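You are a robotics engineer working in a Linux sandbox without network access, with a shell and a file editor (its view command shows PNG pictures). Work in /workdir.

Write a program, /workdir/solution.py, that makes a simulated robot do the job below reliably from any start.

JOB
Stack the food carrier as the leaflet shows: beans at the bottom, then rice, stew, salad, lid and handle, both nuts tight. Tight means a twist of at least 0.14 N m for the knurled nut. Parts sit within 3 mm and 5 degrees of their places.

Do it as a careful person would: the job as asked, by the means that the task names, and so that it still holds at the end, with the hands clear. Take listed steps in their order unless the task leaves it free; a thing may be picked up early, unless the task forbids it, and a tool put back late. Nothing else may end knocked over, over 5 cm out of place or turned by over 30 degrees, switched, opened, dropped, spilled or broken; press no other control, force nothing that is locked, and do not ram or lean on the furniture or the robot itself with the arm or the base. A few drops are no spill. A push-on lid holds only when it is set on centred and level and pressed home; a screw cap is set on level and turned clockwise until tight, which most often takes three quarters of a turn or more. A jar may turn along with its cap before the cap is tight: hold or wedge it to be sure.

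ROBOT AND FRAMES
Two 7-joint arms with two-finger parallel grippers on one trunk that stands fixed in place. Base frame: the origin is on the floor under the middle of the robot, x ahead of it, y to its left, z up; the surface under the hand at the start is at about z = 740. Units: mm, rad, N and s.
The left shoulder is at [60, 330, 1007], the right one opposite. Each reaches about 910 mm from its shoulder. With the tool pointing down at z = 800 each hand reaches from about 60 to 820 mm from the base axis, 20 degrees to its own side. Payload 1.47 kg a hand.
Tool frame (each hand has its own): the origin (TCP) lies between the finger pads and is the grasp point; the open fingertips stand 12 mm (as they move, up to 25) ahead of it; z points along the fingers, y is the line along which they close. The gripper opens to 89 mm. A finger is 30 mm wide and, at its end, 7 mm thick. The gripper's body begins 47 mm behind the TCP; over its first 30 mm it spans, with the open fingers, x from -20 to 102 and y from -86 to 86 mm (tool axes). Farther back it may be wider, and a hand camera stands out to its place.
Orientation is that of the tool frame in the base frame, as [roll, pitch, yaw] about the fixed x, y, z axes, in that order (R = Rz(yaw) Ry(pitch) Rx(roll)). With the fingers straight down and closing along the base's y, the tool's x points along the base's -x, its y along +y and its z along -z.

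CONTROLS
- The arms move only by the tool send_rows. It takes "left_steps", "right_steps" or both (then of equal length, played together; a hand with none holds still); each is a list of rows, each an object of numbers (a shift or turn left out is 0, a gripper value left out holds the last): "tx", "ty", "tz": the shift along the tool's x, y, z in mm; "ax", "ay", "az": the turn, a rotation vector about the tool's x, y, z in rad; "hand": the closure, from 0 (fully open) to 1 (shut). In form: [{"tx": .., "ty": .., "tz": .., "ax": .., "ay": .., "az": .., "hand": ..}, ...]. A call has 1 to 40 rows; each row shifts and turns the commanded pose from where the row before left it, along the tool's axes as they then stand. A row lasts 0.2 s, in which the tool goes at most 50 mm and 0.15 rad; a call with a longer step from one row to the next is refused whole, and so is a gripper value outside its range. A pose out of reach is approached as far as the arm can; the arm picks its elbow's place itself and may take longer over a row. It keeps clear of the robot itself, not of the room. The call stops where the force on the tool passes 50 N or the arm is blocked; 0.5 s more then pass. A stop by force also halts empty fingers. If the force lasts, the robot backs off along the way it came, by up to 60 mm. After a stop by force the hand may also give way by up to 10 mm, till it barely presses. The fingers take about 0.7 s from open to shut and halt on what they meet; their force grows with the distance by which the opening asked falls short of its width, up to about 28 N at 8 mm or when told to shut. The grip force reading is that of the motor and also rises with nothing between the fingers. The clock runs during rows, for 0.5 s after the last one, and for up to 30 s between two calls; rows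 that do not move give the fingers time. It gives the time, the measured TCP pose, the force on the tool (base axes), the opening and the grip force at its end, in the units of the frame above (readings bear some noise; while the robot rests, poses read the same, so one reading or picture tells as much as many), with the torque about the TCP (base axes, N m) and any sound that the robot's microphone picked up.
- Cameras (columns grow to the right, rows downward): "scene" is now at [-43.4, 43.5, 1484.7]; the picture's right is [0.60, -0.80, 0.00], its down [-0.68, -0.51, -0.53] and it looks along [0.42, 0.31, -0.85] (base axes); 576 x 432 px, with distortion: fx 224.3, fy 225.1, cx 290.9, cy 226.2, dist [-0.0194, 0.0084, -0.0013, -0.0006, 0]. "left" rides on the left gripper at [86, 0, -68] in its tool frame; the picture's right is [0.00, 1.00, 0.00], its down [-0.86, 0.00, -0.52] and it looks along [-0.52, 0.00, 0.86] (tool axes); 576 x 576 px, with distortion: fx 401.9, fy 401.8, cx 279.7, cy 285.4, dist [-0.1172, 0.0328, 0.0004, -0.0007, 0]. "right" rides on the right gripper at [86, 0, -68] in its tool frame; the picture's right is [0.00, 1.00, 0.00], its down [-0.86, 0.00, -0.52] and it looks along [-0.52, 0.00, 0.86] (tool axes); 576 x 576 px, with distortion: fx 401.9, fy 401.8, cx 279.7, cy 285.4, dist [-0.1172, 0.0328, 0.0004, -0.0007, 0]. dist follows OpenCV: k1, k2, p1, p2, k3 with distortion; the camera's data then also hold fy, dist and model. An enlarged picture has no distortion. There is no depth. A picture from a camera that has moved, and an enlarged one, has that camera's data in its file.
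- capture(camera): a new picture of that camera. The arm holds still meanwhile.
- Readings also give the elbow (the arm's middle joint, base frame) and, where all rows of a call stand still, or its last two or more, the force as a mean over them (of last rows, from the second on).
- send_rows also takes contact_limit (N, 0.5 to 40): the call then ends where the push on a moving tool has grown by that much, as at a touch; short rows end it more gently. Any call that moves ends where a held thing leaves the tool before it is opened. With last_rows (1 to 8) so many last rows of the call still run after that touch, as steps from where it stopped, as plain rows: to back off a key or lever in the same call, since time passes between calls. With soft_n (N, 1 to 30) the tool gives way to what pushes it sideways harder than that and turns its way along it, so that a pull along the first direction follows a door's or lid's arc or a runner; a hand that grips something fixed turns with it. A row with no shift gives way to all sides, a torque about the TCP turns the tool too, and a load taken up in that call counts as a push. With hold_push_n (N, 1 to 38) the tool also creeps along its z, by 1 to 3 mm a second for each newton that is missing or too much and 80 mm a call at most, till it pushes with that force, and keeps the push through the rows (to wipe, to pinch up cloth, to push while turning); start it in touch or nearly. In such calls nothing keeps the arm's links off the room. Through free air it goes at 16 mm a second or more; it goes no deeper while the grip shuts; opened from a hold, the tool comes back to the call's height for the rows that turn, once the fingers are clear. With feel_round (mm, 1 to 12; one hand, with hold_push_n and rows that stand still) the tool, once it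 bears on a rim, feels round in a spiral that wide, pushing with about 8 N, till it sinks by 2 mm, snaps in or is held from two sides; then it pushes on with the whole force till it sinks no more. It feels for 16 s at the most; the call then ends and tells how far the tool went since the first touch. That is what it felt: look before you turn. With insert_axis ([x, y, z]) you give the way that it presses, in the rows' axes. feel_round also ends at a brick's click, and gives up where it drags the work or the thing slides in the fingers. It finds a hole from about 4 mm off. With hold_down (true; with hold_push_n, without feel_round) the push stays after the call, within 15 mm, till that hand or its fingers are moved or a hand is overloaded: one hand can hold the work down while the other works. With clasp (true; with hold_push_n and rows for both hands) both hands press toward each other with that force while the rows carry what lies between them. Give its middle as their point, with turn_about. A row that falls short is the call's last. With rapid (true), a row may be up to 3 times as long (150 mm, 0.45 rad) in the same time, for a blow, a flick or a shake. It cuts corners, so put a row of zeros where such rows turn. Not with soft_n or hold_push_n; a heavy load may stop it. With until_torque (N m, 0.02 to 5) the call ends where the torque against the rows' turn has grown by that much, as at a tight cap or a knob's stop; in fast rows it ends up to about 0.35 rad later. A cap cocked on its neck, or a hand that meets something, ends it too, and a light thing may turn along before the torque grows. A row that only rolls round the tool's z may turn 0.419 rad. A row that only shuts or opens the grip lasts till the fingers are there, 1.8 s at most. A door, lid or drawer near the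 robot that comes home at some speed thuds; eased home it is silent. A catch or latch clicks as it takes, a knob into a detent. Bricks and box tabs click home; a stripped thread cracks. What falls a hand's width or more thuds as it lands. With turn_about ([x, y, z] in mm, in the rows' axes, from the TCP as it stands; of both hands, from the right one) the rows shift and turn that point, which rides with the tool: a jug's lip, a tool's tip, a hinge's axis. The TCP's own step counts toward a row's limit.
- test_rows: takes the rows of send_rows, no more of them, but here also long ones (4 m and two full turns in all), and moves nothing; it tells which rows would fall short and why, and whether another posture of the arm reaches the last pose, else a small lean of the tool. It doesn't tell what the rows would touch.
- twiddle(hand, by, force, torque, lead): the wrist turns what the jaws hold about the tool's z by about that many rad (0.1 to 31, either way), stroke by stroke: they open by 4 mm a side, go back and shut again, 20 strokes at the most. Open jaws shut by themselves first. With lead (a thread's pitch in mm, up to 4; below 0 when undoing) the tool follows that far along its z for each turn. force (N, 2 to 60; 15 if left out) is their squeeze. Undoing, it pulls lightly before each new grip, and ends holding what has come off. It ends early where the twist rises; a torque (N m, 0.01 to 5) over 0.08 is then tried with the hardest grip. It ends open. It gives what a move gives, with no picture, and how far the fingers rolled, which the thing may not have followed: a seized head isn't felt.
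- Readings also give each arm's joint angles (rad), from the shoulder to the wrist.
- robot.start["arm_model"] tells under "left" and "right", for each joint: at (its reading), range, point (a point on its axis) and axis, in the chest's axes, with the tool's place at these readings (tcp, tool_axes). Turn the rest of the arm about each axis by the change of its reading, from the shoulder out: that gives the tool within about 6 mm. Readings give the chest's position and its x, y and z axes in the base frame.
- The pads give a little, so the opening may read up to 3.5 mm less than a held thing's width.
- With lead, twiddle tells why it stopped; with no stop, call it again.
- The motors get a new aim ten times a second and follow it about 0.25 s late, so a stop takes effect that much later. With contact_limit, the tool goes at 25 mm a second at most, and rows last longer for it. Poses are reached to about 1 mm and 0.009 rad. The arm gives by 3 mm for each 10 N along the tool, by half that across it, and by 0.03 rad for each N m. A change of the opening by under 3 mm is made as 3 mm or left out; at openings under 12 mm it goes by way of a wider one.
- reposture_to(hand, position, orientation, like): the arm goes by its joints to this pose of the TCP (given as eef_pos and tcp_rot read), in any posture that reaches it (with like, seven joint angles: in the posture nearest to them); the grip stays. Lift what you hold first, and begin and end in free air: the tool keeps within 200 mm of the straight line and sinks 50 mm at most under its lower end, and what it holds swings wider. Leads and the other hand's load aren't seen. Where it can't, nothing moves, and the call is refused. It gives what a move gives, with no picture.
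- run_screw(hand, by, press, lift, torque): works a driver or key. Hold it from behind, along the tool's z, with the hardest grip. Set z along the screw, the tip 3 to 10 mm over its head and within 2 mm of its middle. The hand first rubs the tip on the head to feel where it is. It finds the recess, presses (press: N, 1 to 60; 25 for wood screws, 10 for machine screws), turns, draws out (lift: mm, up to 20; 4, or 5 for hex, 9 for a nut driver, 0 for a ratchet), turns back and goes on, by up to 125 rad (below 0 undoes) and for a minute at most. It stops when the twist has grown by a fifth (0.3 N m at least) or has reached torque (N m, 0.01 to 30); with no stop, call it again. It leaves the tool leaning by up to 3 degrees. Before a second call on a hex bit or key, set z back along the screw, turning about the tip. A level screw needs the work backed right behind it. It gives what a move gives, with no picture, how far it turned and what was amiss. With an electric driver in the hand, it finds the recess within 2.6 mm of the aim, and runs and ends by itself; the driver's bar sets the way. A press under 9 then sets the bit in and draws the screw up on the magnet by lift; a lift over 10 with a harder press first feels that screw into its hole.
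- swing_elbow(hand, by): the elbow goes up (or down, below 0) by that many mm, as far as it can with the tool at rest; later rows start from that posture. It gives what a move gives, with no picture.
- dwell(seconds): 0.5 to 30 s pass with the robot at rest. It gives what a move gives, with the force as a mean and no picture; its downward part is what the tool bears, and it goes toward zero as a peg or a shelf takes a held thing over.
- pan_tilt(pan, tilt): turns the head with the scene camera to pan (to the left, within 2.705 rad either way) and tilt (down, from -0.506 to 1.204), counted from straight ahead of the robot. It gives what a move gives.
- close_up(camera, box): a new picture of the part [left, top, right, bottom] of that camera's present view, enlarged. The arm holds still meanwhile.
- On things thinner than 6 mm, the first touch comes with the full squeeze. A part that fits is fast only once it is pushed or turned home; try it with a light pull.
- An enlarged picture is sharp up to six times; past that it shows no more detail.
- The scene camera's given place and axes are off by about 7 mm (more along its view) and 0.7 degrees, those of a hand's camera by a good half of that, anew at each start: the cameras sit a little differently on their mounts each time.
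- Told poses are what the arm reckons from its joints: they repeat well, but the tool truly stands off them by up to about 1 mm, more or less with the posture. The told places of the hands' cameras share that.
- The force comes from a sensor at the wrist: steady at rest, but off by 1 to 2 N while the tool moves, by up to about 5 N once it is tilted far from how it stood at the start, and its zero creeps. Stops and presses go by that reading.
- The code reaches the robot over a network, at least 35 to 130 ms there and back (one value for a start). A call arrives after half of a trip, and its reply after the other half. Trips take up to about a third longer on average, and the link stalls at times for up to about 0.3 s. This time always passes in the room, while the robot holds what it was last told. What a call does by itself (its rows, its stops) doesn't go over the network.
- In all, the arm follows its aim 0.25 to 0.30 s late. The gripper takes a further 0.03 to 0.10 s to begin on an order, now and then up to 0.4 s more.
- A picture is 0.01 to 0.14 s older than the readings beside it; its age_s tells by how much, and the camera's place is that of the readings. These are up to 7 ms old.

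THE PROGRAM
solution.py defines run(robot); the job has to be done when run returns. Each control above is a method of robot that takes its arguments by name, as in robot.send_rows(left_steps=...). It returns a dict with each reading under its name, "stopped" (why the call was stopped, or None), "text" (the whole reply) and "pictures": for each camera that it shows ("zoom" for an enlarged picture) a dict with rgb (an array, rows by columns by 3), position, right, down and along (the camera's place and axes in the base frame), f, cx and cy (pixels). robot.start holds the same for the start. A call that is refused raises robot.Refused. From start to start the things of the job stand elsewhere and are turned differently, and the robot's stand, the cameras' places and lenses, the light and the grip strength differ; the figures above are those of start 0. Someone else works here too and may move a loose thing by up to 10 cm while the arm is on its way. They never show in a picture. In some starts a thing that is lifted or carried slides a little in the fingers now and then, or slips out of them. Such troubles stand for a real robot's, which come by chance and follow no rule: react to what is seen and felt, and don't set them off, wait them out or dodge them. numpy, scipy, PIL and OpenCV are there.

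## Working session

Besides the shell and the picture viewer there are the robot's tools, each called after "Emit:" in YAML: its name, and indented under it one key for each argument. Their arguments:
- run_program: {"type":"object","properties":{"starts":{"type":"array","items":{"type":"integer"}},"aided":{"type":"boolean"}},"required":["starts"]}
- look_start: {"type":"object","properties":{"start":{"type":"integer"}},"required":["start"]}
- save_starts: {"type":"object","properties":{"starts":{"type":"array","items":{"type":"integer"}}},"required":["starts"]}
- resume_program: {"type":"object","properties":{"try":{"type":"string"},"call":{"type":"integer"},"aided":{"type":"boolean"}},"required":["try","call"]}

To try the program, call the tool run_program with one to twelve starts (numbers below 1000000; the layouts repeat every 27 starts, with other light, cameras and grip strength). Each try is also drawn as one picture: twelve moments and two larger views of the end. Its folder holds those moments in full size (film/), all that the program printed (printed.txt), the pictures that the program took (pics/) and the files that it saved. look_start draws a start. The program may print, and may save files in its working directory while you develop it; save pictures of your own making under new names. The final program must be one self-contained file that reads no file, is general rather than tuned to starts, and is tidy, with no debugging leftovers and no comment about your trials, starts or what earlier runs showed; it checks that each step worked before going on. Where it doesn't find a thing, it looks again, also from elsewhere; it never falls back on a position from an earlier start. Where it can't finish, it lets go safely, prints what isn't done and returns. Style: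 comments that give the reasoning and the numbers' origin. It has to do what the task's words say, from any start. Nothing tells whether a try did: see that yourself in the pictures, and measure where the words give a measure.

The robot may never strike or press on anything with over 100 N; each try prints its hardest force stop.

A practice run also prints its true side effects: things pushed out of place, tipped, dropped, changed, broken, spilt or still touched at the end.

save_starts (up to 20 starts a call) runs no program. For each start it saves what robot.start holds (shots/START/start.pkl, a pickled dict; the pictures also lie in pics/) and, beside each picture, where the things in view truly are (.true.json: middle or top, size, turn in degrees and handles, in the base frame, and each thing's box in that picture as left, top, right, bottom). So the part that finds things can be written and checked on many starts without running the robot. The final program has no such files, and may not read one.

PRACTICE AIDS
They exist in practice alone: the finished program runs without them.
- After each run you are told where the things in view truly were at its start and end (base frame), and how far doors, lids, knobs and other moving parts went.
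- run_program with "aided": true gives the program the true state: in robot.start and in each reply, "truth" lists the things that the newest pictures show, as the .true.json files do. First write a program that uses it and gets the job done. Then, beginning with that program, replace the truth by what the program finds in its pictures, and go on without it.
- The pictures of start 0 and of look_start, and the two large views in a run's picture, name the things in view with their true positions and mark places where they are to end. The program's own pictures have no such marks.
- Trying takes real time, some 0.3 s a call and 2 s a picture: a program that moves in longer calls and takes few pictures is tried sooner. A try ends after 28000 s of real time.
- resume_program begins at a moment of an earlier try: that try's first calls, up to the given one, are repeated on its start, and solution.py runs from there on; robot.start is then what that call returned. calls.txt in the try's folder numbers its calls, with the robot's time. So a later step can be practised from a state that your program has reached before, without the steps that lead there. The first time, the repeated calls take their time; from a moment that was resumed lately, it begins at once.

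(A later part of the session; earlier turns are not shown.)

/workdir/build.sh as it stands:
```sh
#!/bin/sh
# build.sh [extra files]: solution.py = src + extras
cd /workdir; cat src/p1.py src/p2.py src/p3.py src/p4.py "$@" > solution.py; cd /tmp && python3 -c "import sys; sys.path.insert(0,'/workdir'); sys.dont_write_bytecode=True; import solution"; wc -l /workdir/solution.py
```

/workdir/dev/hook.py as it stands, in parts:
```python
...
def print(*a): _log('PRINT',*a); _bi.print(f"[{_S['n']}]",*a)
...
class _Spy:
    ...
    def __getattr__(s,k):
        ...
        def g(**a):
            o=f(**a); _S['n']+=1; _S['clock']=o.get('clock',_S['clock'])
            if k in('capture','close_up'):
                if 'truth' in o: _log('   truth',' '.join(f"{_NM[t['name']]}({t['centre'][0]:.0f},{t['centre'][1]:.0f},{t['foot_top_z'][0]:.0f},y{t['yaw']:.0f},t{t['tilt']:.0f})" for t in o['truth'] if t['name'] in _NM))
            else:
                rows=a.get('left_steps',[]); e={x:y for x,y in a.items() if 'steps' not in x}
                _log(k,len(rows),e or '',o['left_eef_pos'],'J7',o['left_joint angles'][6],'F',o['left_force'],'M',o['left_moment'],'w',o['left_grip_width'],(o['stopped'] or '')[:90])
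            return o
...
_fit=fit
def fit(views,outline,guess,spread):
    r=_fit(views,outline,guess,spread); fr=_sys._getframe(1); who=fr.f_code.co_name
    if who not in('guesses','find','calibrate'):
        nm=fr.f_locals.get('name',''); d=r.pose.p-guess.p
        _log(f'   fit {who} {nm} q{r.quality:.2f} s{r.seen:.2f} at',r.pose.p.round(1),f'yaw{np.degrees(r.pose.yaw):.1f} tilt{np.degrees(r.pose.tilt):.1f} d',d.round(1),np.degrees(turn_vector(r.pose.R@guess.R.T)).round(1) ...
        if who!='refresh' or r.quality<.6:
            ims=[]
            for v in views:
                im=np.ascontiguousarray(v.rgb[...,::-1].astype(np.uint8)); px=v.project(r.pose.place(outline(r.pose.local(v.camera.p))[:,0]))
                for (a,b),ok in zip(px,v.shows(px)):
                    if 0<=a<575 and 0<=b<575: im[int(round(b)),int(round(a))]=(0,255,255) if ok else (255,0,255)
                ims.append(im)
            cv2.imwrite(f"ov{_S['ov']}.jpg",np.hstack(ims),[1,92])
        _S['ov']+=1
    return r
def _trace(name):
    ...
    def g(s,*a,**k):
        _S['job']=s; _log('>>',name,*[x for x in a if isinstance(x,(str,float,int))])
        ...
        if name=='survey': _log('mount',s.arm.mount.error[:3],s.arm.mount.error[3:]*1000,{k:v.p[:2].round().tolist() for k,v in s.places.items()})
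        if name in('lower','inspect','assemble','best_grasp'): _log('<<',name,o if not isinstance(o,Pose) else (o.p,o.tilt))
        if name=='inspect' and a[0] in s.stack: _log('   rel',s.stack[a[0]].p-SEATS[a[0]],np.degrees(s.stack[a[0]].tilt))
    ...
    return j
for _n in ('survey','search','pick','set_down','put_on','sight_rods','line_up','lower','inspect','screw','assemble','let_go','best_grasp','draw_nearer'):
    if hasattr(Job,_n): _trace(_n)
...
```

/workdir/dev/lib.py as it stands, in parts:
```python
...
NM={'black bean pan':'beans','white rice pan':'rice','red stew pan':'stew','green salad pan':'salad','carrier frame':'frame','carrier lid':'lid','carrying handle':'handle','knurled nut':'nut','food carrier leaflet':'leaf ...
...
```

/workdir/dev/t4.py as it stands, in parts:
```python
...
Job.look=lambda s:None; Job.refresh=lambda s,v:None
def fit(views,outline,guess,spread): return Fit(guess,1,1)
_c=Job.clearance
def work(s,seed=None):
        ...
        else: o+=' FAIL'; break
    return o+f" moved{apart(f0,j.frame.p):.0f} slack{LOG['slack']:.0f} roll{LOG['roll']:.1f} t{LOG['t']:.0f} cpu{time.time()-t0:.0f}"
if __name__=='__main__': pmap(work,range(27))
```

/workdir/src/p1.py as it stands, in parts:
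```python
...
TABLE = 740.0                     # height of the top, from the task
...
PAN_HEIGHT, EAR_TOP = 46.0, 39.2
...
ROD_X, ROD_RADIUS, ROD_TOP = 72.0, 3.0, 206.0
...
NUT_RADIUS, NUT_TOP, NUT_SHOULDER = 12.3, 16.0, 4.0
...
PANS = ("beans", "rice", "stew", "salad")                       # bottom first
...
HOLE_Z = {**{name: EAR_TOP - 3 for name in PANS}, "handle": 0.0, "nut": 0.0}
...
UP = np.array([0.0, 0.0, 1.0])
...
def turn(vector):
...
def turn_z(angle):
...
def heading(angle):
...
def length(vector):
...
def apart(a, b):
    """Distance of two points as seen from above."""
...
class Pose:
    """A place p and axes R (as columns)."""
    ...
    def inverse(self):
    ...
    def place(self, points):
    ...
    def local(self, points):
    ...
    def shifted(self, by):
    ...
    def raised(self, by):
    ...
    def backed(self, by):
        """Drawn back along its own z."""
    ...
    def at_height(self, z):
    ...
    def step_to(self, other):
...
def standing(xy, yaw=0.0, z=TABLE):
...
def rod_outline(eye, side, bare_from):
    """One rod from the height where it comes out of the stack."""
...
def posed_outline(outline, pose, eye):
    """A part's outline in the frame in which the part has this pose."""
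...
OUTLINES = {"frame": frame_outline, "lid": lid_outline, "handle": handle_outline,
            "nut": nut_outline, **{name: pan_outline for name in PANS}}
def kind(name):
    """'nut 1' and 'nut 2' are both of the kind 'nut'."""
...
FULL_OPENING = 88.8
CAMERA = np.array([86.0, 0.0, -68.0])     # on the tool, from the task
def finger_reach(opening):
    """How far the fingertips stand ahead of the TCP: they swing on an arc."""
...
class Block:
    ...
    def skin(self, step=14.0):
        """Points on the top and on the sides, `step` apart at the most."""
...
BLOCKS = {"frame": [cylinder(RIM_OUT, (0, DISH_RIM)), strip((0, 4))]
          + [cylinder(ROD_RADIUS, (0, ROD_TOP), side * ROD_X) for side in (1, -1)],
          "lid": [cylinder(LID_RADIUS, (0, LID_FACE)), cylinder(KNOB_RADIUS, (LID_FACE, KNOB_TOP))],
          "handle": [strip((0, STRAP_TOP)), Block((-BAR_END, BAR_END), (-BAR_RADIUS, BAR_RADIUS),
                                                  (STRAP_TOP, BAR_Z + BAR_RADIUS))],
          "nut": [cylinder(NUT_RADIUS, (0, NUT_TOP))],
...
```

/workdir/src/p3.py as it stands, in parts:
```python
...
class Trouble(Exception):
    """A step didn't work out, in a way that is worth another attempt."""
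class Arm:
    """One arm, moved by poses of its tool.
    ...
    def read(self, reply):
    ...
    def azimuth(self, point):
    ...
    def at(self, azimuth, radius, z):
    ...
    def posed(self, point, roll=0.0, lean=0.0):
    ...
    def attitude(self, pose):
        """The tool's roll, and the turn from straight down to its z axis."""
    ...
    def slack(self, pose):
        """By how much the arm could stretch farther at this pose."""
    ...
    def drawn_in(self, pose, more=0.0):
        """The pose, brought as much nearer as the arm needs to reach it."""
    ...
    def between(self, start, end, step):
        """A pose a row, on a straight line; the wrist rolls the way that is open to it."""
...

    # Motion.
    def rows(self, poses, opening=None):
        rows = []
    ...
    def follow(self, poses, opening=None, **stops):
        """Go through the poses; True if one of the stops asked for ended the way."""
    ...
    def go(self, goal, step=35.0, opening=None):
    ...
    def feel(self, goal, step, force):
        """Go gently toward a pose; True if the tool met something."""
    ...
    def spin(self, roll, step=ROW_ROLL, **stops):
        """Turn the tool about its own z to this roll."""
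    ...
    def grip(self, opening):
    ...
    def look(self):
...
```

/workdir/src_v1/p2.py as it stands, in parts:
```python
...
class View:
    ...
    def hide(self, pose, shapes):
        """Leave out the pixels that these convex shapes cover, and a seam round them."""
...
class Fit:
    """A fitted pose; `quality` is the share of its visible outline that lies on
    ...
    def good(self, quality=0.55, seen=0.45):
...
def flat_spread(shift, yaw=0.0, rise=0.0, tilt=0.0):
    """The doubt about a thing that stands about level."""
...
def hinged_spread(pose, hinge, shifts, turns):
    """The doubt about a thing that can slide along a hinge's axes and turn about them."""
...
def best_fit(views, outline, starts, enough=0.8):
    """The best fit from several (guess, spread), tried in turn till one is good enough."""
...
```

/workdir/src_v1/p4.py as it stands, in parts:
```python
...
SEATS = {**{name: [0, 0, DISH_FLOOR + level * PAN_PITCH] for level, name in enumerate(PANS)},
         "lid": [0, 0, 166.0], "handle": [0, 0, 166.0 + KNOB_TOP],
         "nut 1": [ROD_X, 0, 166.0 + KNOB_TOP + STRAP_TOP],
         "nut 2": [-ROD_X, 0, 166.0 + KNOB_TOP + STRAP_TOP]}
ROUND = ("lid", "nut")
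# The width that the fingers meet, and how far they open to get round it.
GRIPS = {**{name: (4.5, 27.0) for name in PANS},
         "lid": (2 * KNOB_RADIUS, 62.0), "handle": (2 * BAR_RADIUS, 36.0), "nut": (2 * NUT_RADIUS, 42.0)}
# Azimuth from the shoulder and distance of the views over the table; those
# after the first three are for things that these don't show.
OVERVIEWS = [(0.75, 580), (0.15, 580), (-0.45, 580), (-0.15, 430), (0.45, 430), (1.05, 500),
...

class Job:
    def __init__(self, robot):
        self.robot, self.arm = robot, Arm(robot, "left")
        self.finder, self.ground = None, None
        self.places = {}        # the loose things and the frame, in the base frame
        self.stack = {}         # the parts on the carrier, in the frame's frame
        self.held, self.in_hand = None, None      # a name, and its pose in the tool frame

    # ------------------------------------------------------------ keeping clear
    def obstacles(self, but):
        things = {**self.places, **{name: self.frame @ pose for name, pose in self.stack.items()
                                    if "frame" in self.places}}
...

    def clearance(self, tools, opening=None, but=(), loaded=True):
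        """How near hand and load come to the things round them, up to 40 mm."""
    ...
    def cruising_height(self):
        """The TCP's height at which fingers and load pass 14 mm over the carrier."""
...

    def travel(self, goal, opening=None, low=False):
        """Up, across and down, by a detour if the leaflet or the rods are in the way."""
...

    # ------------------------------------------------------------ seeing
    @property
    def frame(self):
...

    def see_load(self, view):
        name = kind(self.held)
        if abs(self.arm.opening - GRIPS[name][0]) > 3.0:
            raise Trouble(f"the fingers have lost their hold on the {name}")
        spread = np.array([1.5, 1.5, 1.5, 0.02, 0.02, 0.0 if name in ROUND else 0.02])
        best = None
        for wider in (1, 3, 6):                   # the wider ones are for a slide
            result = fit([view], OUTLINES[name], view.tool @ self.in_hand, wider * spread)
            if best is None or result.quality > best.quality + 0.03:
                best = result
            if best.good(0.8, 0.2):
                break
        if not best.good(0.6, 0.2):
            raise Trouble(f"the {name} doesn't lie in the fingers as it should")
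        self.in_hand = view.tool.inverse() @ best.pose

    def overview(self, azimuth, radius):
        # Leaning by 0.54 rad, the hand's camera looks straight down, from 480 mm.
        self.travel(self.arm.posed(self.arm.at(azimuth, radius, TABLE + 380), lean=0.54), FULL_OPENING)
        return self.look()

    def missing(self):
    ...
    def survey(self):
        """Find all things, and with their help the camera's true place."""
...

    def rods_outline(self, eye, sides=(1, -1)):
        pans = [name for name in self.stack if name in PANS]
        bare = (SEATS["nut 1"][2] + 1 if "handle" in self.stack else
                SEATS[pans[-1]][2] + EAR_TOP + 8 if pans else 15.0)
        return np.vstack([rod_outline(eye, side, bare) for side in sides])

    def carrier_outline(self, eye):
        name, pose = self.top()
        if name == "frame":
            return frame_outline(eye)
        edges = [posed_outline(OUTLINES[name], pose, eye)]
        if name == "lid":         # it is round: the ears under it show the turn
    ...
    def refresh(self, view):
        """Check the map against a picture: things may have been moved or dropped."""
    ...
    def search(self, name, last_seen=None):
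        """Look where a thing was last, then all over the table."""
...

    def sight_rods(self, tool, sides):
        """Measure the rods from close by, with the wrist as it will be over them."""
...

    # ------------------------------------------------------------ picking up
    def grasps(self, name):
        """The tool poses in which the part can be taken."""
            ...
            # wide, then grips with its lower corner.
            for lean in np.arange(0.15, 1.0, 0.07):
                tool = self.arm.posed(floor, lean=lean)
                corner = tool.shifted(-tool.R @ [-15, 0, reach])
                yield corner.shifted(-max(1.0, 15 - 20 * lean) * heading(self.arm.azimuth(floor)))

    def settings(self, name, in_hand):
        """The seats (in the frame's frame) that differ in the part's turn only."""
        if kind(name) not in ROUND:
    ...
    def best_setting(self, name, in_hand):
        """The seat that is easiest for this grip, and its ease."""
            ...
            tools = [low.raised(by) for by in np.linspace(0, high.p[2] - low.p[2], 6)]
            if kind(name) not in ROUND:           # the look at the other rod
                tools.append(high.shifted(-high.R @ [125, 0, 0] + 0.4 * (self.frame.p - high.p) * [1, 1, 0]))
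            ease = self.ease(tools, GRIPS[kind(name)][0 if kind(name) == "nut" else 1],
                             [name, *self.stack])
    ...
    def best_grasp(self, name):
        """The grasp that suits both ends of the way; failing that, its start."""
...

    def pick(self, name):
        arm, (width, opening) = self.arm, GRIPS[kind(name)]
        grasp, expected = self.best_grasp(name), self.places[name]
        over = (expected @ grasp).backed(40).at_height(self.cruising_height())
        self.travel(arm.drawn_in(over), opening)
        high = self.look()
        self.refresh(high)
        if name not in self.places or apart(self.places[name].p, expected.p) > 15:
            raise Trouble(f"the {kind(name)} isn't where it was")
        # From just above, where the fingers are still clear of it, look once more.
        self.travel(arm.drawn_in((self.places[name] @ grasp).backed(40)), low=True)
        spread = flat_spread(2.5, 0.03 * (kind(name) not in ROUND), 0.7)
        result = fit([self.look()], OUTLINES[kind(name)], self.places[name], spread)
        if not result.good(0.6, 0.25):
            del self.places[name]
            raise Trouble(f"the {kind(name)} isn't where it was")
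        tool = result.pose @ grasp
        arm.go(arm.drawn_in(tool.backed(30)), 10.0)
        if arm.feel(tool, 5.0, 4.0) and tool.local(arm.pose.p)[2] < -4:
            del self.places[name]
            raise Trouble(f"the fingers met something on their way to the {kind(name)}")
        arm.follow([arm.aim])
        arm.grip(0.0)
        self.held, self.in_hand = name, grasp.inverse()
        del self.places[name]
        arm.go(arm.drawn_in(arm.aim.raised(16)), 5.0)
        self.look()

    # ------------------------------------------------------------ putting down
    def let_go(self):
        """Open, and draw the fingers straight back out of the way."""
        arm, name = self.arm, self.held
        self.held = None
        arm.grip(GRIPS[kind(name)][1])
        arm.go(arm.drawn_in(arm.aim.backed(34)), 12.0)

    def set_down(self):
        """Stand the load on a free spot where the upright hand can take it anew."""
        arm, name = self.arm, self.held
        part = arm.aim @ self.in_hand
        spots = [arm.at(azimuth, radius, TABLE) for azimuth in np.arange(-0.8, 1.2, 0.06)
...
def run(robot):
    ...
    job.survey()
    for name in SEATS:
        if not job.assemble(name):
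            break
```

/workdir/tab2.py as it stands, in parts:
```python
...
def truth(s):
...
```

```bash
cd /workdir && python3 - <<'EOF'
p=open('src/p4.py').read()
def swap(start,end,new):
    global p
    a=p.index(start); b=p.index(end,a) if end else len(p)
    p=p[:a]+new+p[b:]

swap('ROUND = ("lid"','# The width that','''ROUND = ("lid", "nut")
# A nut drops this far down before its thread takes; under the thread the rod
# is a little thicker, and a hole that rubs on it catches at that step.
NUT_START, THREAD_END = 200.4, 191.0
PADS = 16.0                       # the fingers press this far ahead of the TCP
''')

swap('class Job:','    # ------------------------------------------------------------ keeping clear','''class Job:
    def __init__(self, robot):
        self.arm = Arm(robot, "left")
        self.finder, self.ground = None, None
        self.places = {}        # the loose things and the frame, in the base frame
        self.stack = {}         # the parts on the carrier, in the frame's frame
        self.held, self.in_hand = None, None      # a name, and its pose in the tool frame
        self.spot = None        # where on the table the load can be stood if need be
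        self.last_seen = None   # the place of the part that is being worked on

''')

swap('    def travel(self','    # ------------------------------------------------------------ seeing','''    def travel(self, goal, opening=None, low=False, step=None):
        """Up, across and down, by a detour if the leaflet or the rods are in the way."""
        arm, cruise = self.arm, self.cruising_height()
        step = step or (24.0 if self.held else 42.0)      # food is carried at 120 mm a second
        enough = min(20.0, self.clearance([goal], opening)) - 1.5
        best = (-1.0, None)
        for height, inward in [(TABLE, 0)] * low + [(cruise + higher, inward)
                                                    for inward in (0, 70, 140) for higher in (0, 70)]:
            top = arm.drawn_in(arm.aim.at_height(max(arm.aim.p[2], height)))
            corners = [top, arm.drawn_in(top, inward),
                       arm.drawn_in(goal.at_height(max(goal.p[2], height)), inward), goal]
            # Straight up is the way the hand came; only the rest needs judging.
            gap = self.clearance([top] + arm.through(corners, step), opening)
            if gap > best[0] + 1:
                best = (gap, corners)
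            if gap >= enough:
                break
        if best[0] < min(enough, 4.0):
            raise Trouble("there is no free way")
        arm.run(arm.through([arm.aim] + best[1], step) or [goal], opening)

''')

swap('    def see_load(self','    def overview(self','''    def see_load(self, view):
        name = kind(self.held)
        if abs(self.arm.opening - GRIPS[name][0]) > 3.0:
            raise Trouble(f"the fingers have lost their hold on the {name}")
        pads = view.tool.backed(-PADS)

        def starts():
            # Between the pads a load can only slide and pivot; mostly it does neither.
            for doubt, slide, pivot in [(0.35, 0, 0)] + [(1, slide, pivot) for pivot in (0, 0.1, -0.1)
                                                         for slide in (0, 6, 12, -6)]:
                moved = pads @ Pose([0, 0, slide], turn([0, pivot, 0])) @ pads.inverse()
                guess = moved @ view.tool @ self.in_hand
                rolling = 0.05 if name == "handle" else 0.025
                yield guess, doubt * hinged_spread(guess, pads, [2, 0.8, 3], [rolling, 0.04, 0.025])

        result = best_fit([view], OUTLINES[name], starts())
        if not result.good(0.7, 0.2):
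            raise Trouble(f"the {name} doesn't lie in the fingers as it should")
        self.in_hand = view.tool.inverse() @ result.pose

''')

swap('    def rods_outline(self','    def carrier_outline','''    def rods_outline(self, eye, sides=(1, -1)):
        """The rods' bare ends, or the nuts on them."""
        pans = [name for name in self.stack if name in PANS]
        bare = (SEATS["nut 1"][2] + 1 if "handle" in self.stack else
                SEATS[pans[-1]][2] + EAR_TOP + 8 if pans else 15.0)
        nuts = {np.sign(pose.p[0]): pose for name, pose in self.stack.items() if kind(name) == "nut"}
        return np.vstack([posed_outline(nut_outline, nuts[side], eye) if side in nuts
                          else rod_outline(eye, side, bare) for side in sides])

''')

p=p.replace('''        if name == "frame":
            return True
        sight''','''        if name == "frame":       # a part that has fallen on it hides it
            return all(apart(pose.p, point) > 100 for other, pose in self.places.items()
                       if other not in ("frame", "leaflet"))
        sight''')

swap('    def sight_rods(self','    # ------------------------------------------------------------ picking up','''    def sight_rod(self, seat):
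        """Measure a rod from close by, with the wrist as it will be over the seat."""
        arm, tool = self.arm, self.frame @ seat @ self.in_hand.inverse()
        # A nut's own rod, else the one on the camera's side.
        side = np.sign(seat.p[0] or tool.R[:, 0] @ self.frame.R[:, 0])
        tip = self.frame.place([side * ROD_X, 0, ROD_TOP])

        def merit(pose):
            sight = (pose @ self.in_hand).local(np.linspace(pose.place(CAMERA), tip, 30))
            free = min(block.gap(sight) for block in BLOCKS[kind(self.held)])
            return min(free, 9.0) + min(arm.slack(pose), 0.0)

        # The tip is to lie nearly under the camera, where its height hardly counts.
        poses = [Pose(tip - tool.R @ [x, y, 0], tool.R).at_height(self.cruising_height())
                 for x, y in ((55, 0), (62, 32), (62, -32), (78, 35), (78, -35))]
        self.travel(arm.drawn_in(max(poses, key=merit)))
        result = fit([self.look()], lambda eye: self.rods_outline(eye, [side]), self.frame,
                     flat_spread(1.5, 0.0, 0.3))
        if not result.good(0.45, 0.3):
            del self.places["frame"]
            raise Trouble("the rod isn't where it was")
        self.places["frame"] = result.pose

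''')

p=p.replace('''            if kind(name) not in ROUND:           # the look at the other rod
                tools.append(high.shifted(-high.R @ [125, 0, 0] + 0.4 * (self.frame.p - high.p) * [1, 1, 0]))
''','')

swap('    def pick(self',None,'''    def pick(self, name):
        """Close the fingers on a part; tells the grasp, in the part's frame."""
        arm, (width, opening) = self.arm, GRIPS[kind(name)]
        grasp, expected = self.best_grasp(name), self.places[name]
        over = (expected @ grasp).backed(40)
        self.travel(arm.drawn_in(over.at_height(max(over.p[2], self.cruising_height()))), opening)
        self.refresh(self.look())
        if self.missing_of(name, "frame") or apart(self.places[name].p, expected.p) > 15:
            raise Trouble("things aren't where they were")
        # From just above, where the fingers are still clear of it, look once more.
        self.travel(arm.drawn_in((self.places[name] @ grasp).backed(40)), low=True)
        spread = flat_spread(2.5, 0.03 * (kind(name) not in ROUND), 0.7)
        result = fit([self.look()], OUTLINES[kind(name)], self.places.pop(name), spread)
        if not result.good(0.6, 0.25):
            raise Trouble(f"the {kind(name)} isn't where it was")
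        tool = result.pose @ grasp
        arm.go(arm.drawn_in(tool.backed(30)), 10.0)
        if arm.feel(tool, 5.0, 4.0) and tool.local(arm.pose.p)[2] < -4:
            self.let_go(name)
            raise Trouble(f"the fingers met something on their way to the {kind(name)}")
        arm.follow([arm.aim])
        arm.grip(0.0)
        if abs(arm.opening - width) > 3.0:
            self.let_go(name)
            raise Trouble(f"the fingers didn't close on the {kind(name)}")
        self.held, self.in_hand = name, grasp.inverse()
        return grasp

    def missing_of(self, *names):
        return any(name not in self.places for name in names)

    # ------------------------------------------------------------ carrying
    def free_spot(self):
        """A place beside the carrier where the load can stand, turned as it is to be set on."""
        arm, name = self.arm, self.held
        part, seat = arm.aim @ self.in_hand, self.best_setting(name, self.in_hand)[1]
        spots = [standing(self.frame.p + radius * heading(angle)).p
                 for radius in range(160, 341, 30) for angle in np.arange(0, 2 * np.pi, 0.2)]
        spots = [spot for spot in spots if 330 < apart(spot, arm.shoulder) < 670
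                 and cv2.pointPolygonTest(self.ground, spot[:2].tolist(), False) > 0]
        best = (-1.0, part)
        for spot in sorted(spots, key=lambda spot: apart(spot, part.p) + 2 * apart(spot, self.frame.p)):
            if seat:
                yaws = [(self.frame @ seat).yaw]
            elif kind(name) in ROUND:
                yaws = [part.yaw + arm.azimuth(spot) - arm.azimuth(part.p)]
            else:                 # ears across the arm's direction leave the choice of either side
                yaws = arm.azimuth(spot) + np.array([0.5, -0.5]) * np.pi
            for yaw in yaws:
                tool = standing(spot, yaw) @ self.in_hand.inverse()
                column = [tool.raised(by) for by in range(0, 221, 55)]
                if all(map(arm.can_take, column)):
                    gap = self.clearance(column, GRIPS[kind(name)][1])
                    if gap > best[0] + 2:
                        best = (gap, standing(spot, yaw))
            if best[0] >= 25:
                break
        return best[1]

    def carry(self, grasp):
        """Bring the load up beside the carrier, checking on the way that the grip holds.

        It stays low for as long as it can, so that a slip does it no harm.
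        """
        arm, name = self.arm, self.held

        def check():
            self.look()
            slid = self.in_hand.local(PADS * UP)[2] - grasp.place(PADS * UP)[2]
            if slid > 3.5:        # sag and the pads' give account for up to 2 mm
                raise Trouble(f"the {kind(name)} has slid in the fingers")

        self.spot = self.free_spot()
        arm.go(arm.drawn_in(arm.aim.raised(16)), 5.0)
        check()
        tool = self.spot @ self.in_hand.inverse()
        way = arm.between(arm.aim, tool.raised(16), 24.0)
        if self.clearance(way) > 8:
            arm.run(way)
            check()
        if not self.best_setting(name, self.in_hand)[1]:
            return False
        self.travel(arm.drawn_in(tool.at_height(self.cruising_height())))
        check()
        return True

    # ------------------------------------------------------------ putting down
    def let_go(self, name):
        """Open, and draw the fingers straight back out of the way."""
        arm, self.held = self.arm, None
        arm.grip(GRIPS[kind(name)][1])
        arm.go(arm.drawn_in(arm.aim.backed(34)), 12.0)

    def set_down(self):
        """Stand the load on its spot, gently: the grip may be failing."""
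        arm, name = self.arm, self.held
        tool = self.spot @ self.in_hand.inverse()
        if apart(arm.aim.p, tool.p) > 20 or arm.aim.p[2] > tool.p[2] + 70:
            # A pan that has swung down in the fingers hangs up to 70 mm lower.
            self.travel(tool.raised(70), low=True, step=12.0)
        arm.feel(tool.raised(-3), 3.0, 4.0)
        self.let_go(name)
        self.places[name] = self.spot

    def line_up(self, seat, height):
        """Bring the load over its seat, its underside at this height in the frame."""
        arm, target = self.arm, self.frame @ seat.at_height(height)
        self.travel(target @ self.in_hand.inverse())
        for _ in range(3):
            self.look()
            marks = self.marks()
            if apart((arm.pose @ self.in_hand).place(marks), target.place(marks)).max() < 0.9:
                return
            arm.go(target @ self.in_hand.inverse(), 3.0)

    def marks(self):
        """The points of the load that have to be over their places: its holes, or its middle."""
        name = kind(self.held)
        return [[0, 0, 0]] if name in ROUND else [[side * ROD_X, 0, HOLE_Z[name]] for side in (1, -1)]

    def lower(self, seat, rest, stages):
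        """Feel the load down till it rests at this height in the frame.

        Each stage is a height, a step and a force.  Where the load catches it
        is lifted off, levelled and shifted a little, each time another way.
        """
        arm, nudge, catches = self.arm, np.zeros(3), 0

        def tool(height):
            return (self.frame @ seat.at_height(height) @ self.in_hand.inverse()).shifted(nudge)

        def reached():
            marks = np.array(self.marks())
            return (self.frame.local((arm.pose @ self.in_hand).place(marks)) - marks)[:, 2].max()

        for number, (height, step, force) in enumerate(stages):
            while True:
                arm.feel(tool(height), step, force)
                if number == 0 and self.held != "lid":
                    self.look()   # an ear on a rod's tip may just tip the load in the fingers
                stuck_at = reached()
                if stuck_at < max(height, rest) + 2.0:
                    break
                arm.go(arm.aim.raised(3 + (stuck_at - height > 0) * 1), 3.0)
                catches += 1
                if catches > 9:
                    raise Trouble(f"the {kind(self.held)} sticks {stuck_at - rest:.0f} mm over its seat")
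                self.look()
                # Steps of 2.4 rad spread evenly over the 1.7 mm of play.
                nudge = 0.57 * np.sqrt(catches) * heading(2.4 * catches)
                arm.go(tool(stuck_at + 3), 3.0)

    def put_on(self, name):
        """Set the load on the carrier."""
        seat = self.best_setting(name, self.in_hand)[1]
        self.sight_rod(seat)
        rest = NUT_START if kind(name) == "nut" else seat.p[2]
        stages = [(rest - 2, 1.2, 4.0 if name == "handle" else 6.0)]
        if name in PANS:
            # Slowly over the rods' ends: a miss shows as a touch before it can
            # cock the pan in the fingers, which takes about 4 N on an ear.
            stages[:0] = [(THREAD_END - 3 - HOLE_Z[name], 1.2, 3.0), (rest + 9, 5.0, 5.0)]
        self.line_up(seat, rest + 12 if name == "lid" else ROD_TOP + 4 - HOLE_Z[kind(name)])
        self.lower(seat, rest, stages)

    def draw_nearer(self):
        """With a pan still in the grip, slide the carrier in till a nut can be set on either rod."""
        arm = self.arm
        tools = [arm.posed(self.frame.place([side * ROD_X, 0, ROD_TOP + 46])) for side in (1, -1)]
        need = max(length(arm.drawn_in(tool).p - tool.p) for tool in tools)
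        if need > 0:
            shift = -(need + 3) * heading(arm.azimuth(self.frame.p))
            arm.go(arm.aim.shifted(shift), 2.0)
            self.places["frame"] = self.frame.shifted(shift)

    def inspect(self, name):
        """Look whether the part sits on the carrier; enter it there or on the map."""
        arm = self.arm
        roll = np.clip(arm.attitude(arm.aim)[0], -2.0, 2.0)
        over = arm.posed(self.frame.p, roll).at_height(self.cruising_height() + 15)
        self.travel(arm.drawn_in(over.shifted(-25 * over.R[:, 0])))
        arm.grip(FULL_OPENING)
        view = self.look()
        part = fit([view], OUTLINES[name], self.frame @ Pose(SEATS[name], np.eye(3)),
                   flat_spread(3.0, 0.05 * (name != "lid"), 3.0, 0.03))
        if not part.good(0.6):
            return False
        guess = self.frame if name == "lid" else standing(part.pose.p, part.pose.yaw)
        self.stack[name] = guess.inverse() @ part.pose
        rods = fit([view], self.rods_outline, guess, flat_spread(1.2, 0.012, 0.3))
        pose = self.stack[name] = rods.pose.inverse() @ part.pose
        # The task allows 3 mm and 5 degrees; some of that is left for the measurement.
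        miss = pose.p - SEATS[name]
        if rods.good(0.45) and max(length(miss[:2]), abs(miss[2])) < 2.5 and pose.tilt < 0.06:
            self.places["frame"] = rods.pose
            return True
        del self.stack[name]
        self.places[name] = part.pose
        return False

    # ------------------------------------------------------------ the nuts
    def sight_nut(self, guess):
        """Measure the nut under the hand from two sides, as the wrist rolls back."""
        arm, views = self.arm, []
        for roll in (min(arm.attitude(arm.aim)[0], 0.0), STROKE):
            arm.spin(roll)
            views.append(self.look())
            views[-1].hide(self.frame @ self.stack["handle"], [BLOCKS["handle"][1].skin()])
        return fit(views, nut_outline, guess, flat_spread(1.5, 0.0, 2.5, 0.02))

    def screw(self, name):
        """Turn a nut down its rod till it is tight; False if it isn't on the rod."""
        arm, seat = self.arm, np.array(SEATS[name], float)
        nut = standing(self.frame.place(seat), z=self.frame.p[2] + NUT_START)

        def tool(tips):
            point = standing(nut.p).place((seat[2] + tips + finger_reach(2 * NUT_RADIUS)) * UP)
            return arm.posed(point, np.clip(arm.attitude(arm.aim)[0], -STROKE, STROKE))

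        # Opened by just 2.5 mm a side, the fingers turn clear of the handle's bar.
        loose, stops = 2 * NUT_RADIUS + 5, 0
        self.travel(tool(34), loose, low=True)
        for stroke in range(20):      # the 6.5 turns of thread take nine
            result = self.sight_nut(nut)
            gap = result.pose.p[2] - self.frame.p[2] - seat[2]
            if not result.good(0.55, 0.25):
                return False
            if gap > NUT_START - seat[2] + 2.5:
                self.places[name] = result.pose
                return False
            if stroke == 0:
                self.stack.pop(name, None)
            # The turning fingers draw the carrier about a little.
            self.places["frame"] = self.frame.shifted((result.pose.p - nut.p) * [1, 1, 0])
            nut = standing(result.pose.p, z=result.pose.p[2])
            if stops >= 2 and gap < 1.2:
                self.stack[name] = self.frame.inverse() @ nut
                self.let_go(name)
                return True
            # Fingertips 5 mm over the strap cover the knurl all the way down.
            if stroke == 0 or apart(arm.pose.p, nut.p) > 1.2:
                arm.feel(tool(5), 4.0, 5.0)
            arm.grip(0.0)
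            # A stop comes 0.25 s late: near the end, turn slowly.
            stopped = arm.spin(-STROKE, Arm.ROW_ROLL if gap > 1.8 else 0.1, until_torque=TWIST)
            stops = stops + 1 if stopped else 0
            arm.grip(loose)
        raise Trouble("the nut doesn't get tight")

    # ------------------------------------------------------------ the whole
    def settle(self, name):
        """Whether a part that was let go over its seat is in place, or can be brought home."""
        return self.screw(name) if kind(name) == "nut" else self.inspect(name)

    def attempt(self, name):
        """One go at bringing a part from wherever it is to its seat."""
        if self.held:
            self.set_down()
        self.search("frame")
        # What slips from the fingers over its seat may well fall into it.
        if (name not in self.places and self.last_seen is not None
                and apart(self.last_seen, self.frame.place(SEATS[name])) < 15 and self.settle(name)):
            return True
        self.search(name, self.last_seen)
        self.last_seen = self.places[name].p
        if not self.carry(self.pick(name)):
            return False
        self.put_on(name)
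        if name in PANS:
            self.draw_nearer()
        self.last_seen = self.frame.place(SEATS[name])
        self.let_go(name)
        return self.settle(name)

    def assemble(self, name):
        self.last_seen = None
        for _ in range(8):
            try:
                if self.attempt(name):
                    return True
            except Trouble as trouble:
                print(f"{name}: {trouble}")
                if self.held and self.arm.opening < GRIPS[kind(name)][0] - 2.0:
                    self.last_seen, self.held = (self.arm.pose @ self.in_hand).p, None
        return False

    def withdraw(self):
        """Leave the load on the table, if there is one, and take the hand away."""
        arm = self.arm
        if self.held:
            self.set_down()
        self.travel(arm.posed(arm.at(0.3, 380, TABLE + 360)))


def run(robot):
    other = Arm(robot, "right")
    job = Job(robot)
    try:
        other.go(other.posed(other.at(0.1, 280, TABLE + 360), other.attitude(other.aim)[0]), 45.0)
        job.survey()
        for name in SEATS:
            # Only the second nut doesn't depend on the part before it.
            if not job.assemble(name) and kind(name) != "nut":
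                break
        job.withdraw()
    except (Trouble, robot.Refused) as trouble:
        print(trouble)
    undone = [name for name in SEATS if name not in job.stack]
    print("Not in place: " + ", ".join(undone) if undone else "The carrier is stacked and both nuts are tight.")
''')
p=p.replace('''PADS = 16.0 ''','''# The wrist screws from this roll to its opposite.  The twist asked is the task's
# 0.14 N m and twice the sensor's noise.
STROKE, TWIST = 2.3, 0.2
PADS = 16.0 ''')
p=p.replace("arm.go(arm.aim.raised(3 + (stuck_at - height > 0) * 1), 3.0)","arm.go(arm.aim.raised(4), 4.0)")
p=p.replace('''            if stroke == 0:
                self.stack.pop(name, None)
''','')
open('src/p4.py','w').write(p)

p=open('src/p3.py').read()
p=p.replace('''    # Motion.
''','''    def through(self, corners, step):
        """A pose a row, from corner to corner."""
        way = []
        for start, end in zip(corners, corners[1:]):
            if length(start.step_to(end)) > 1e-6:
                # A row at rest keeps the lagging arm from cutting the corner.
                way += way[-1:] + self.between(start, end, step)
        return way

    # Motion.
''')
open('src/p3.py','w').write(p)

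p=open('dev/hook.py').read()
p=p.replace("('survey','search','pick','set_down','put_on','sight_rods','line_up','lower','inspect','screw','assemble','let_go','best_grasp','draw_nearer')","('survey','pick','carry','set_down','sight_rod','line_up','lower','inspect','screw','assemble','let_go','withdraw')")
p=p.replace("if name in('lower','inspect','assemble','best_grasp')","if name in('inspect','assemble','screw')")
p=p.replace("(o['stopped'] or '')[:90]","(o['stopped'] or '').replace('stopped in ','').replace(' (left hand)','').replace('the force on the tool changed by as much as was asked','TOUCH').replace('the commanded pose now lies on the row\\'s line, as far along as the tool got','')")
p=p.replace("""r=_fit(views,outline,guess,spread); fr=_sys._getframe(1); who=fr.f_code.co_name""","""r=_fit(views,outline,guess,spread); fr=_sys._getframe(1)
    if fr.f_code.co_name=='best_fit': fr=fr.f_back
    who=fr.f_code.co_name""")
p=p.replace("if who!='refresh' or r.quality<.6:","if (who!='refresh' or r.quality<.6) and (who!='see_load' or _S.get('lastov')!=_S['n'] or r.quality>.7):\n            _S['lastov']=_S['n']")
p=p.replace("if who not in('guesses','find','calibrate'):","if who not in('guesses','find','calibrate') and (who!='refresh' or r.quality<.6 or length(r.pose.p-guess.p)>2):")
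open('dev/hook.py','w').write(p)
EOF
./build.sh dev/hook.py
python3 - <<'EOF'
p=open('/workdir/dev/t4.py').read()
a=p.index("    for name in SEATS:"); b=p.index("    return o+f")
p=p[:a]+'''    for name in SEATS:
        LOG['name']=name; j.last_seen=None; o+=' '+name[:2]
        for k in range(4):
            try:
                if j.attempt(name): break
                o+='+'
            except Trouble as e: o+=f' [{e}]'
        else: o+=' FAIL'; break
        o+=LOG.pop('c','')
    j.withdraw()
'''+p[b:]
p=p.replace("_c=Job.clearance","""_fs=Job.free_spot
def fs(s):
    r=_fs(s); t=r@s.in_hand.inverse(); a=s.arm
    LOG['c']=f"({apart(r.p,s.frame.p):.0f},g{s.clearance([t.raised(b) for b in range(0,221,55)]):.0f},w{s.clearance(a.between(a.aim.raised(16),t.raised(16),24)):.0f})"; return r
Job.free_spot=fs
def screw(s,name): s.stack[name]=Pose(SEATS[name],np.eye(3)); return True
Job.screw=screw
def insp(s,name): s.stack[name]=Pose(SEATS[name],np.eye(3)); return True
Job.inspect=insp""")
p=p.replace("def fit(views,outline,guess,spread): return Fit(guess,1,1)","def fit(views,outline,guess,spread): return Fit(guess,1,1)")
open('/workdir/dev/t4.py','w').write(p)
EOF
cd /workdir && time python3 dev/t4.py 2>&1 | tail -30
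```

```text
1723 /workdir/solution.py
0: be(190,g27,w29) ri(190,g27,w0) st(190,g30,w31) sa(160,g32,w32) li+(190,g40,w38) ha(160,g35,w0) nu(160,g27,w27) nu(160,g28,w28) moved0 slack1 roll1.7 t274 cpu1
1: be(220,g27,w27) ri(220,g27,w0) st(190,g31,w33) sa(220,g27,w17) li+(190,g40,w40) ha(160,g40,w39) nu(190,g40,w10) nu(190,g40,w29) moved0 slack1 roll1.6 t274 cpu1
2: be(280,g33,w24) ri(160,g26,w24) st(160,g40,w40) sa(160,g38,w13) li+(160,g35,w35) ha(160,g37,w25) nu(160,g27,w28) nu(160,g35,w35) moved0 slack1 roll1.2 t266 cpu1
3: be(250,g35,w31) ri(250,g35,w0) st(160,g31,w31) sa(160,g27,w19) li+(190,g40,w37) ha(160,g35,w33) nu(160,g35,w35) nu+(190,g40,w33) moved0 slack1 roll2.1 t291 cpu1
4: be(160,g34,w36) ri(160,g33,w0) st(160,g34,w36) sa(190,g32,w28) li+(190,g40,w40) ha(160,g36,w31) nu(190,g40,w40) nu+(190,g39,w39) moved0 slack2 roll1.7 t286 cpu1
5: be(280,g40,w33) ri(280,g40,w0) st(160,g27,w27) sa(160,g31,w27) li+(190,g39,w37) ha(160,g39,w7) nu(160,g35,w35) nu+(160,g30,w22) moved0 slack0 roll1.9 t292 cpu1
6: be(220,g33,w35) ri(220,g33,w0) st(220,g40,w40) sa(160,g40,w33) li+(160,g29,w29) ha(160,g33,w0) nu(160,g35,w35) nu(160,g35,w35) moved0 slack1 roll1.5 t273 cpu1
7: be(190,g26,w19) ri(190,g28,w29) st(160,g25,w25) sa(190,g40,w12) li+(190,g40,w40) ha(160,g36,w0) nu(190,g40,w40) nu(190,g39,w39) moved0 slack1 roll2.4 t271 cpu1
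8: be(160,g27,w27) ri(160,g27,w0) st(190,g26,w27) sa(160,g27,w9) li+(190,g40,w39) ha(160,g34,w26) nu(190,g40,w40) nu+(190,g40,w38) moved0 slack0 roll1.6 t287 cpu1
9: be(220,g30,w31) ri(160,g40,w21) st(160,g40,w40) sa(160,g40,w23) li(160,g35,w35) ha(160,g40,w18) nu(160,g36,w36) nu(160,g39,w39) moved0 slack0 roll1.5 t252 cpu1
10: be(190,g34,w33) ri(190,g29,w22) st(190,g40,w40) sa(160,g35,w35) li+(190,g40,w39) ha(160,g35,w9) nu(160,g31,w31) nu+(160,g29,w18) moved0 slack0 roll1.6 t291 cpu1
11: be(160,g28,w30) ri(160,g28,w0) st(220,g31,w31) sa(160,g28,w16) li+(190,g40,w36) ha(160,g36,w0) nu(160,g35,w35) nu+(160,g26,w19) moved0 slack0 roll1.7 t289 cpu1
12: be(190,g35,w40) ri(220,g32,w32) st(220,g25,w25) sa(160,g28,w28) li+(190,g40,w40) ha(160,g37,w0) nu(160,g35,w35) nu+(160,g34,w30) moved11 slack0 roll1.4 t288 cpu1
13: be(220,g21,w23) ri(220,g23,w0) st(160,g40,w40) sa(160,g40,w24) li+(160,g35,w35) ha(160,g40,w20) nu(160,g39,w39) nu+(160,g39,w38) moved27 slack0 roll1.5 t288 cpu1
14: be(160,g27,w29) ri(160,g27,w0) st(160,g31,w31) sa(190,g26,w27) li+(190,g40,w35) ha(160,g38,w0) nu+(190,g40,w40) nu [the nut is out of the hand's reach] [the nut is out of the hand's reach] [the nut is out of the hand's reach] [the nut is out of the hand's reach] FAIL moved0 slack0 roll1.6 t267 cpu1
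15: be(280,g23,w23) ri(280,g23,w0) st(160,g29,w31) sa(220,g40,w29) li(160,g31,w31) ha(160,g40,w21) nu(190,g39,w39) nu(190,g40,w40) moved0 slack0 roll1.6 t248 cpu1
16: be(160,g40,w22) ri(160,g40,w22) st(160,g40,w40) sa(160,g26,w23) li+(190,g40,w40) ha(160,g32,w32) nu(160,g35,w35) nu+(160,g33,w27) moved0 slack1 roll1.5 t286 cpu1
17: be(160,g33,w35) ri(160,g33,w0) st(190,g27,w28) sa(160,g33,w9) li+(190,g40,w40) ha(160,g35,w30) nu(190,g40,w40) nu(190,g40,w40) moved0 slack20 roll1.9 t270 cpu1
18: be(250,g32,w35) ri(250,g32,w0) st(160,g27,w27) sa(160,g31,w31) li+(190,g40,w32) ha(160,g40,w33) nu(160,g30,w30) nu+(190,g40,w25) moved0 slack0 roll1.6 t289 cpu1
19: be(160,g31,w26) ri(220,g40,w24) st(220,g33,w37) sa(160,g30,w26) li+(190,g40,w40) ha(160,g39,w0) nu+(160,g34,w34) nu+(160,g36,w29) moved7 slack0 roll1.5 t302 cpu1
20: be(160,g40,w19) ri(190,g37,w38) st(220,g40,w40) sa(160,g27,w27) li+(190,g40,w40) ha(160,g36,w9) nu(160,g32,w32) nu(160,g34,w34) moved0 slack0 roll1.6 t267 cpu1
21: be(220,g33,w33) ri(160,g34,w17) st(190,g27,w40) sa(160,g36,w28) li+(160,g35,w35) ha(160,g34,w26) nu(160,g37,w37) nu(160,g35,w20) moved0 slack1 roll1.2 t261 cpu1
22: be(190,g26,w28) ri(190,g26,w0) st(160,g31,w31) sa(160,g27,w19) li+(190,g36,w28) ha(160,g36,w31) nu(160,g35,w35) nu(190,g40,w40) moved0 slack1 roll1.6 t267 cpu1
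23: be(250,g27,w27) ri(280,g37,w37) st(160,g34,w34) sa(190,g40,w19) li+(190,g40,w39) ha(160,g39,w39) nu+(190,g40,w40) nu(160,g33,w33) moved0 slack0 roll1.6 t296 cpu1
24: be(160,g25,w15) ri(160,g25,w0) st(190,g37,w40) sa(160,g29,w26) li+(190,g35,w35) ha(160,g39,w0) nu+(160,g35,w23) nu+(160,g28,w20) moved0 slack0 roll1.6 t314 cpu2
25: be(280,g25,w28) ri(250,g32,w0) st(160,g40,w40) sa(160,g34,w24) li+(160,g34,w34) ha(160,g32,w29) nu(160,g39,w39) nu+(160,g38,w36) moved11 slack0 roll1.5 t291 cpu1
26: be(190,g36,w18) ri(190,g30,w0) st(160,g31,w31) sa(190,g30,w4) li+(190,g40,w40) ha(160,g34,w31) nu(190,g38,w38) nu(190,g40,w29) moved0 slack3 roll1.9 t269 cpu1
real	0m18.592s
user	0m35.806s
sys	0m0.119s
```

```bash
cd /workdir && cat > /tmp/d.py <<'EOF'
exec(open('/workdir/dev/t4.py').read().split("if __name__")[0])
for t in truth(14):
    if t['name'] in NM: print(t['name'],t['centre'],t['yaw'])
_bg=Job.best_grasp
def bg(s,name):
    if name=='nut 2':
        print('leaflet',s.places['leaflet'].p)
        for tool in s.grasps(name):
            ts=[tool,s.arm.drawn_in(tool.backed(40))]
            print(round(tool.tilt,2),[round(s.arm.slack(t)) for t in ts],s.clearance(ts,42,[name]),s.clearance(ts,42,[name,'leaflet']))
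        raise SystemExit
    return _bg(s,name)
Job.best_grasp=bg
work(14)
EOF
python3 /tmp/d.py; grep "mount" runs/011_start14/log.txt | cut -c1-500
```

```text
black bean pan [540.0, 10.0, 763.0] 111.0
carrier frame [678.0, 321.0, 843.0] -95.0
carrier lid [609.0, 805.0, 751.0] -161.0
carrying handle [517.0, 320.0, 764.0] -87.0
green salad pan [728.0, 91.0, 763.0] -90.0
knurled nut [719.0, -165.0, 748.0] 29.0
knurled nut [860.0, 39.0, 748.0] -159.0
red stew pan [573.0, 564.0, 763.0] -86.0
white rice pan [735.0, 525.0, 763.0] -91.0
leaflet [803. 321. 740.]
0.0 [-134, 2] 5.714328623190074 40.0
0.0 [-134, 2] 5.668643969328137 40.0
0.0 [-134, 2] 16.620787790788917 40.0
0.0 [-134, 2] 0.373065412189689 40.0
0.0 [-134, 2] 22.36250869097188 40.0
0.15 [-97, 2] 2.2984191967840317 40.0
0.22 [-81, 1] 1.483303173253482 40.0
0.29 [-65, 0] 1.4466623538822247 40.0
0.36 [-50, 1] 1.446662353882239 40.0
0.43 [-36, 2] 1.446662353882246 40.0
0.5 [-24, 2] 1.2583529347839786 40.0
0.57 [-12, 12] 0.5511154200011887 40.0
0.64 [-2, 25] 0.06845628664041925 40.0
0.71 [7, 37] 0.0 40.0
0.78 [15, 47] 0.446928878284897 40.0
0.85 [21, 56] 0.0 40.0
0.92 [26, 62] 0.0 40.0
0.99 [29, 67] 0.0 40.0
[ 14    30] mount [-1.6   3.67  1.09] [-5.13  5.24 14.08] {'lid': [611.0, 804.0], 'salad': [728.0, 90.0], 'beans': [540.0, 9.0], 'nut 1': [719.0, -167.0], 'nut 2': [861.0, 36.0], 'rice': [735.0, 524.0], 'frame': [679.0, 320.0], 'handle': [517.0, 319.0], 'stew': [573.0, 563.0], 'leaflet': [822.0, 331.0]}
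```

```bash
cd /workdir && python3 - <<'EOF'
p=open('src/p4.py').read()
a=p.index("            for lean in np.arange(0.15, 1.0, 0.07):"); b=p.index("    def settings(")
p=p[:a]+'''            for lean in np.arange(0.15, 1.0, 0.07):
                for swerve in (0.0, 0.25, -0.25, 0.5, -0.5):      # to pass the leaflet
                    axes = turn_z(swerve) @ self.arm.posed(floor, lean=lean).R
                    ahead = heading(self.arm.azimuth(floor) + swerve)
                    yield Pose(floor - axes @ [-15, 0, reach] - max(1.0, 15 - 20 * lean) * ahead, axes)

'''+p[b:]
open('src/p4.py','w').write(p)
EOF
./build.sh dev/hook.py; python3 dev/t4.py 2>&1 | grep -E "FAIL|\[|^14|^24|^19" | cut -c1-260
```

```text
1724 /workdir/solution.py
14: be(160,g27,w29) ri(160,g27,w0) st(160,g31,w31) sa(190,g26,w27) li+(190,g40,w35) ha(160,g38,w0) nu+(190,g40,w40) nu+(160,g28,w7) moved0 slack0 roll1.6 t312 cpu3
19: be(160,g31,w26) ri(220,g40,w24) st(220,g33,w37) sa(160,g30,w26) li+(190,g40,w40) ha(160,g39,w0) nu+(160,g34,w34) nu+(160,g36,w29) moved7 slack0 roll1.5 t302 cpu3
24: be(160,g25,w15) ri(160,g25,w0) st(190,g37,w40) sa(160,g29,w26) li+(190,g35,w35) ha(160,g39,w0) nu+(160,g35,w23) nu+(160,g28,w20) moved0 slack0 roll1.6 t314 cpu3
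```

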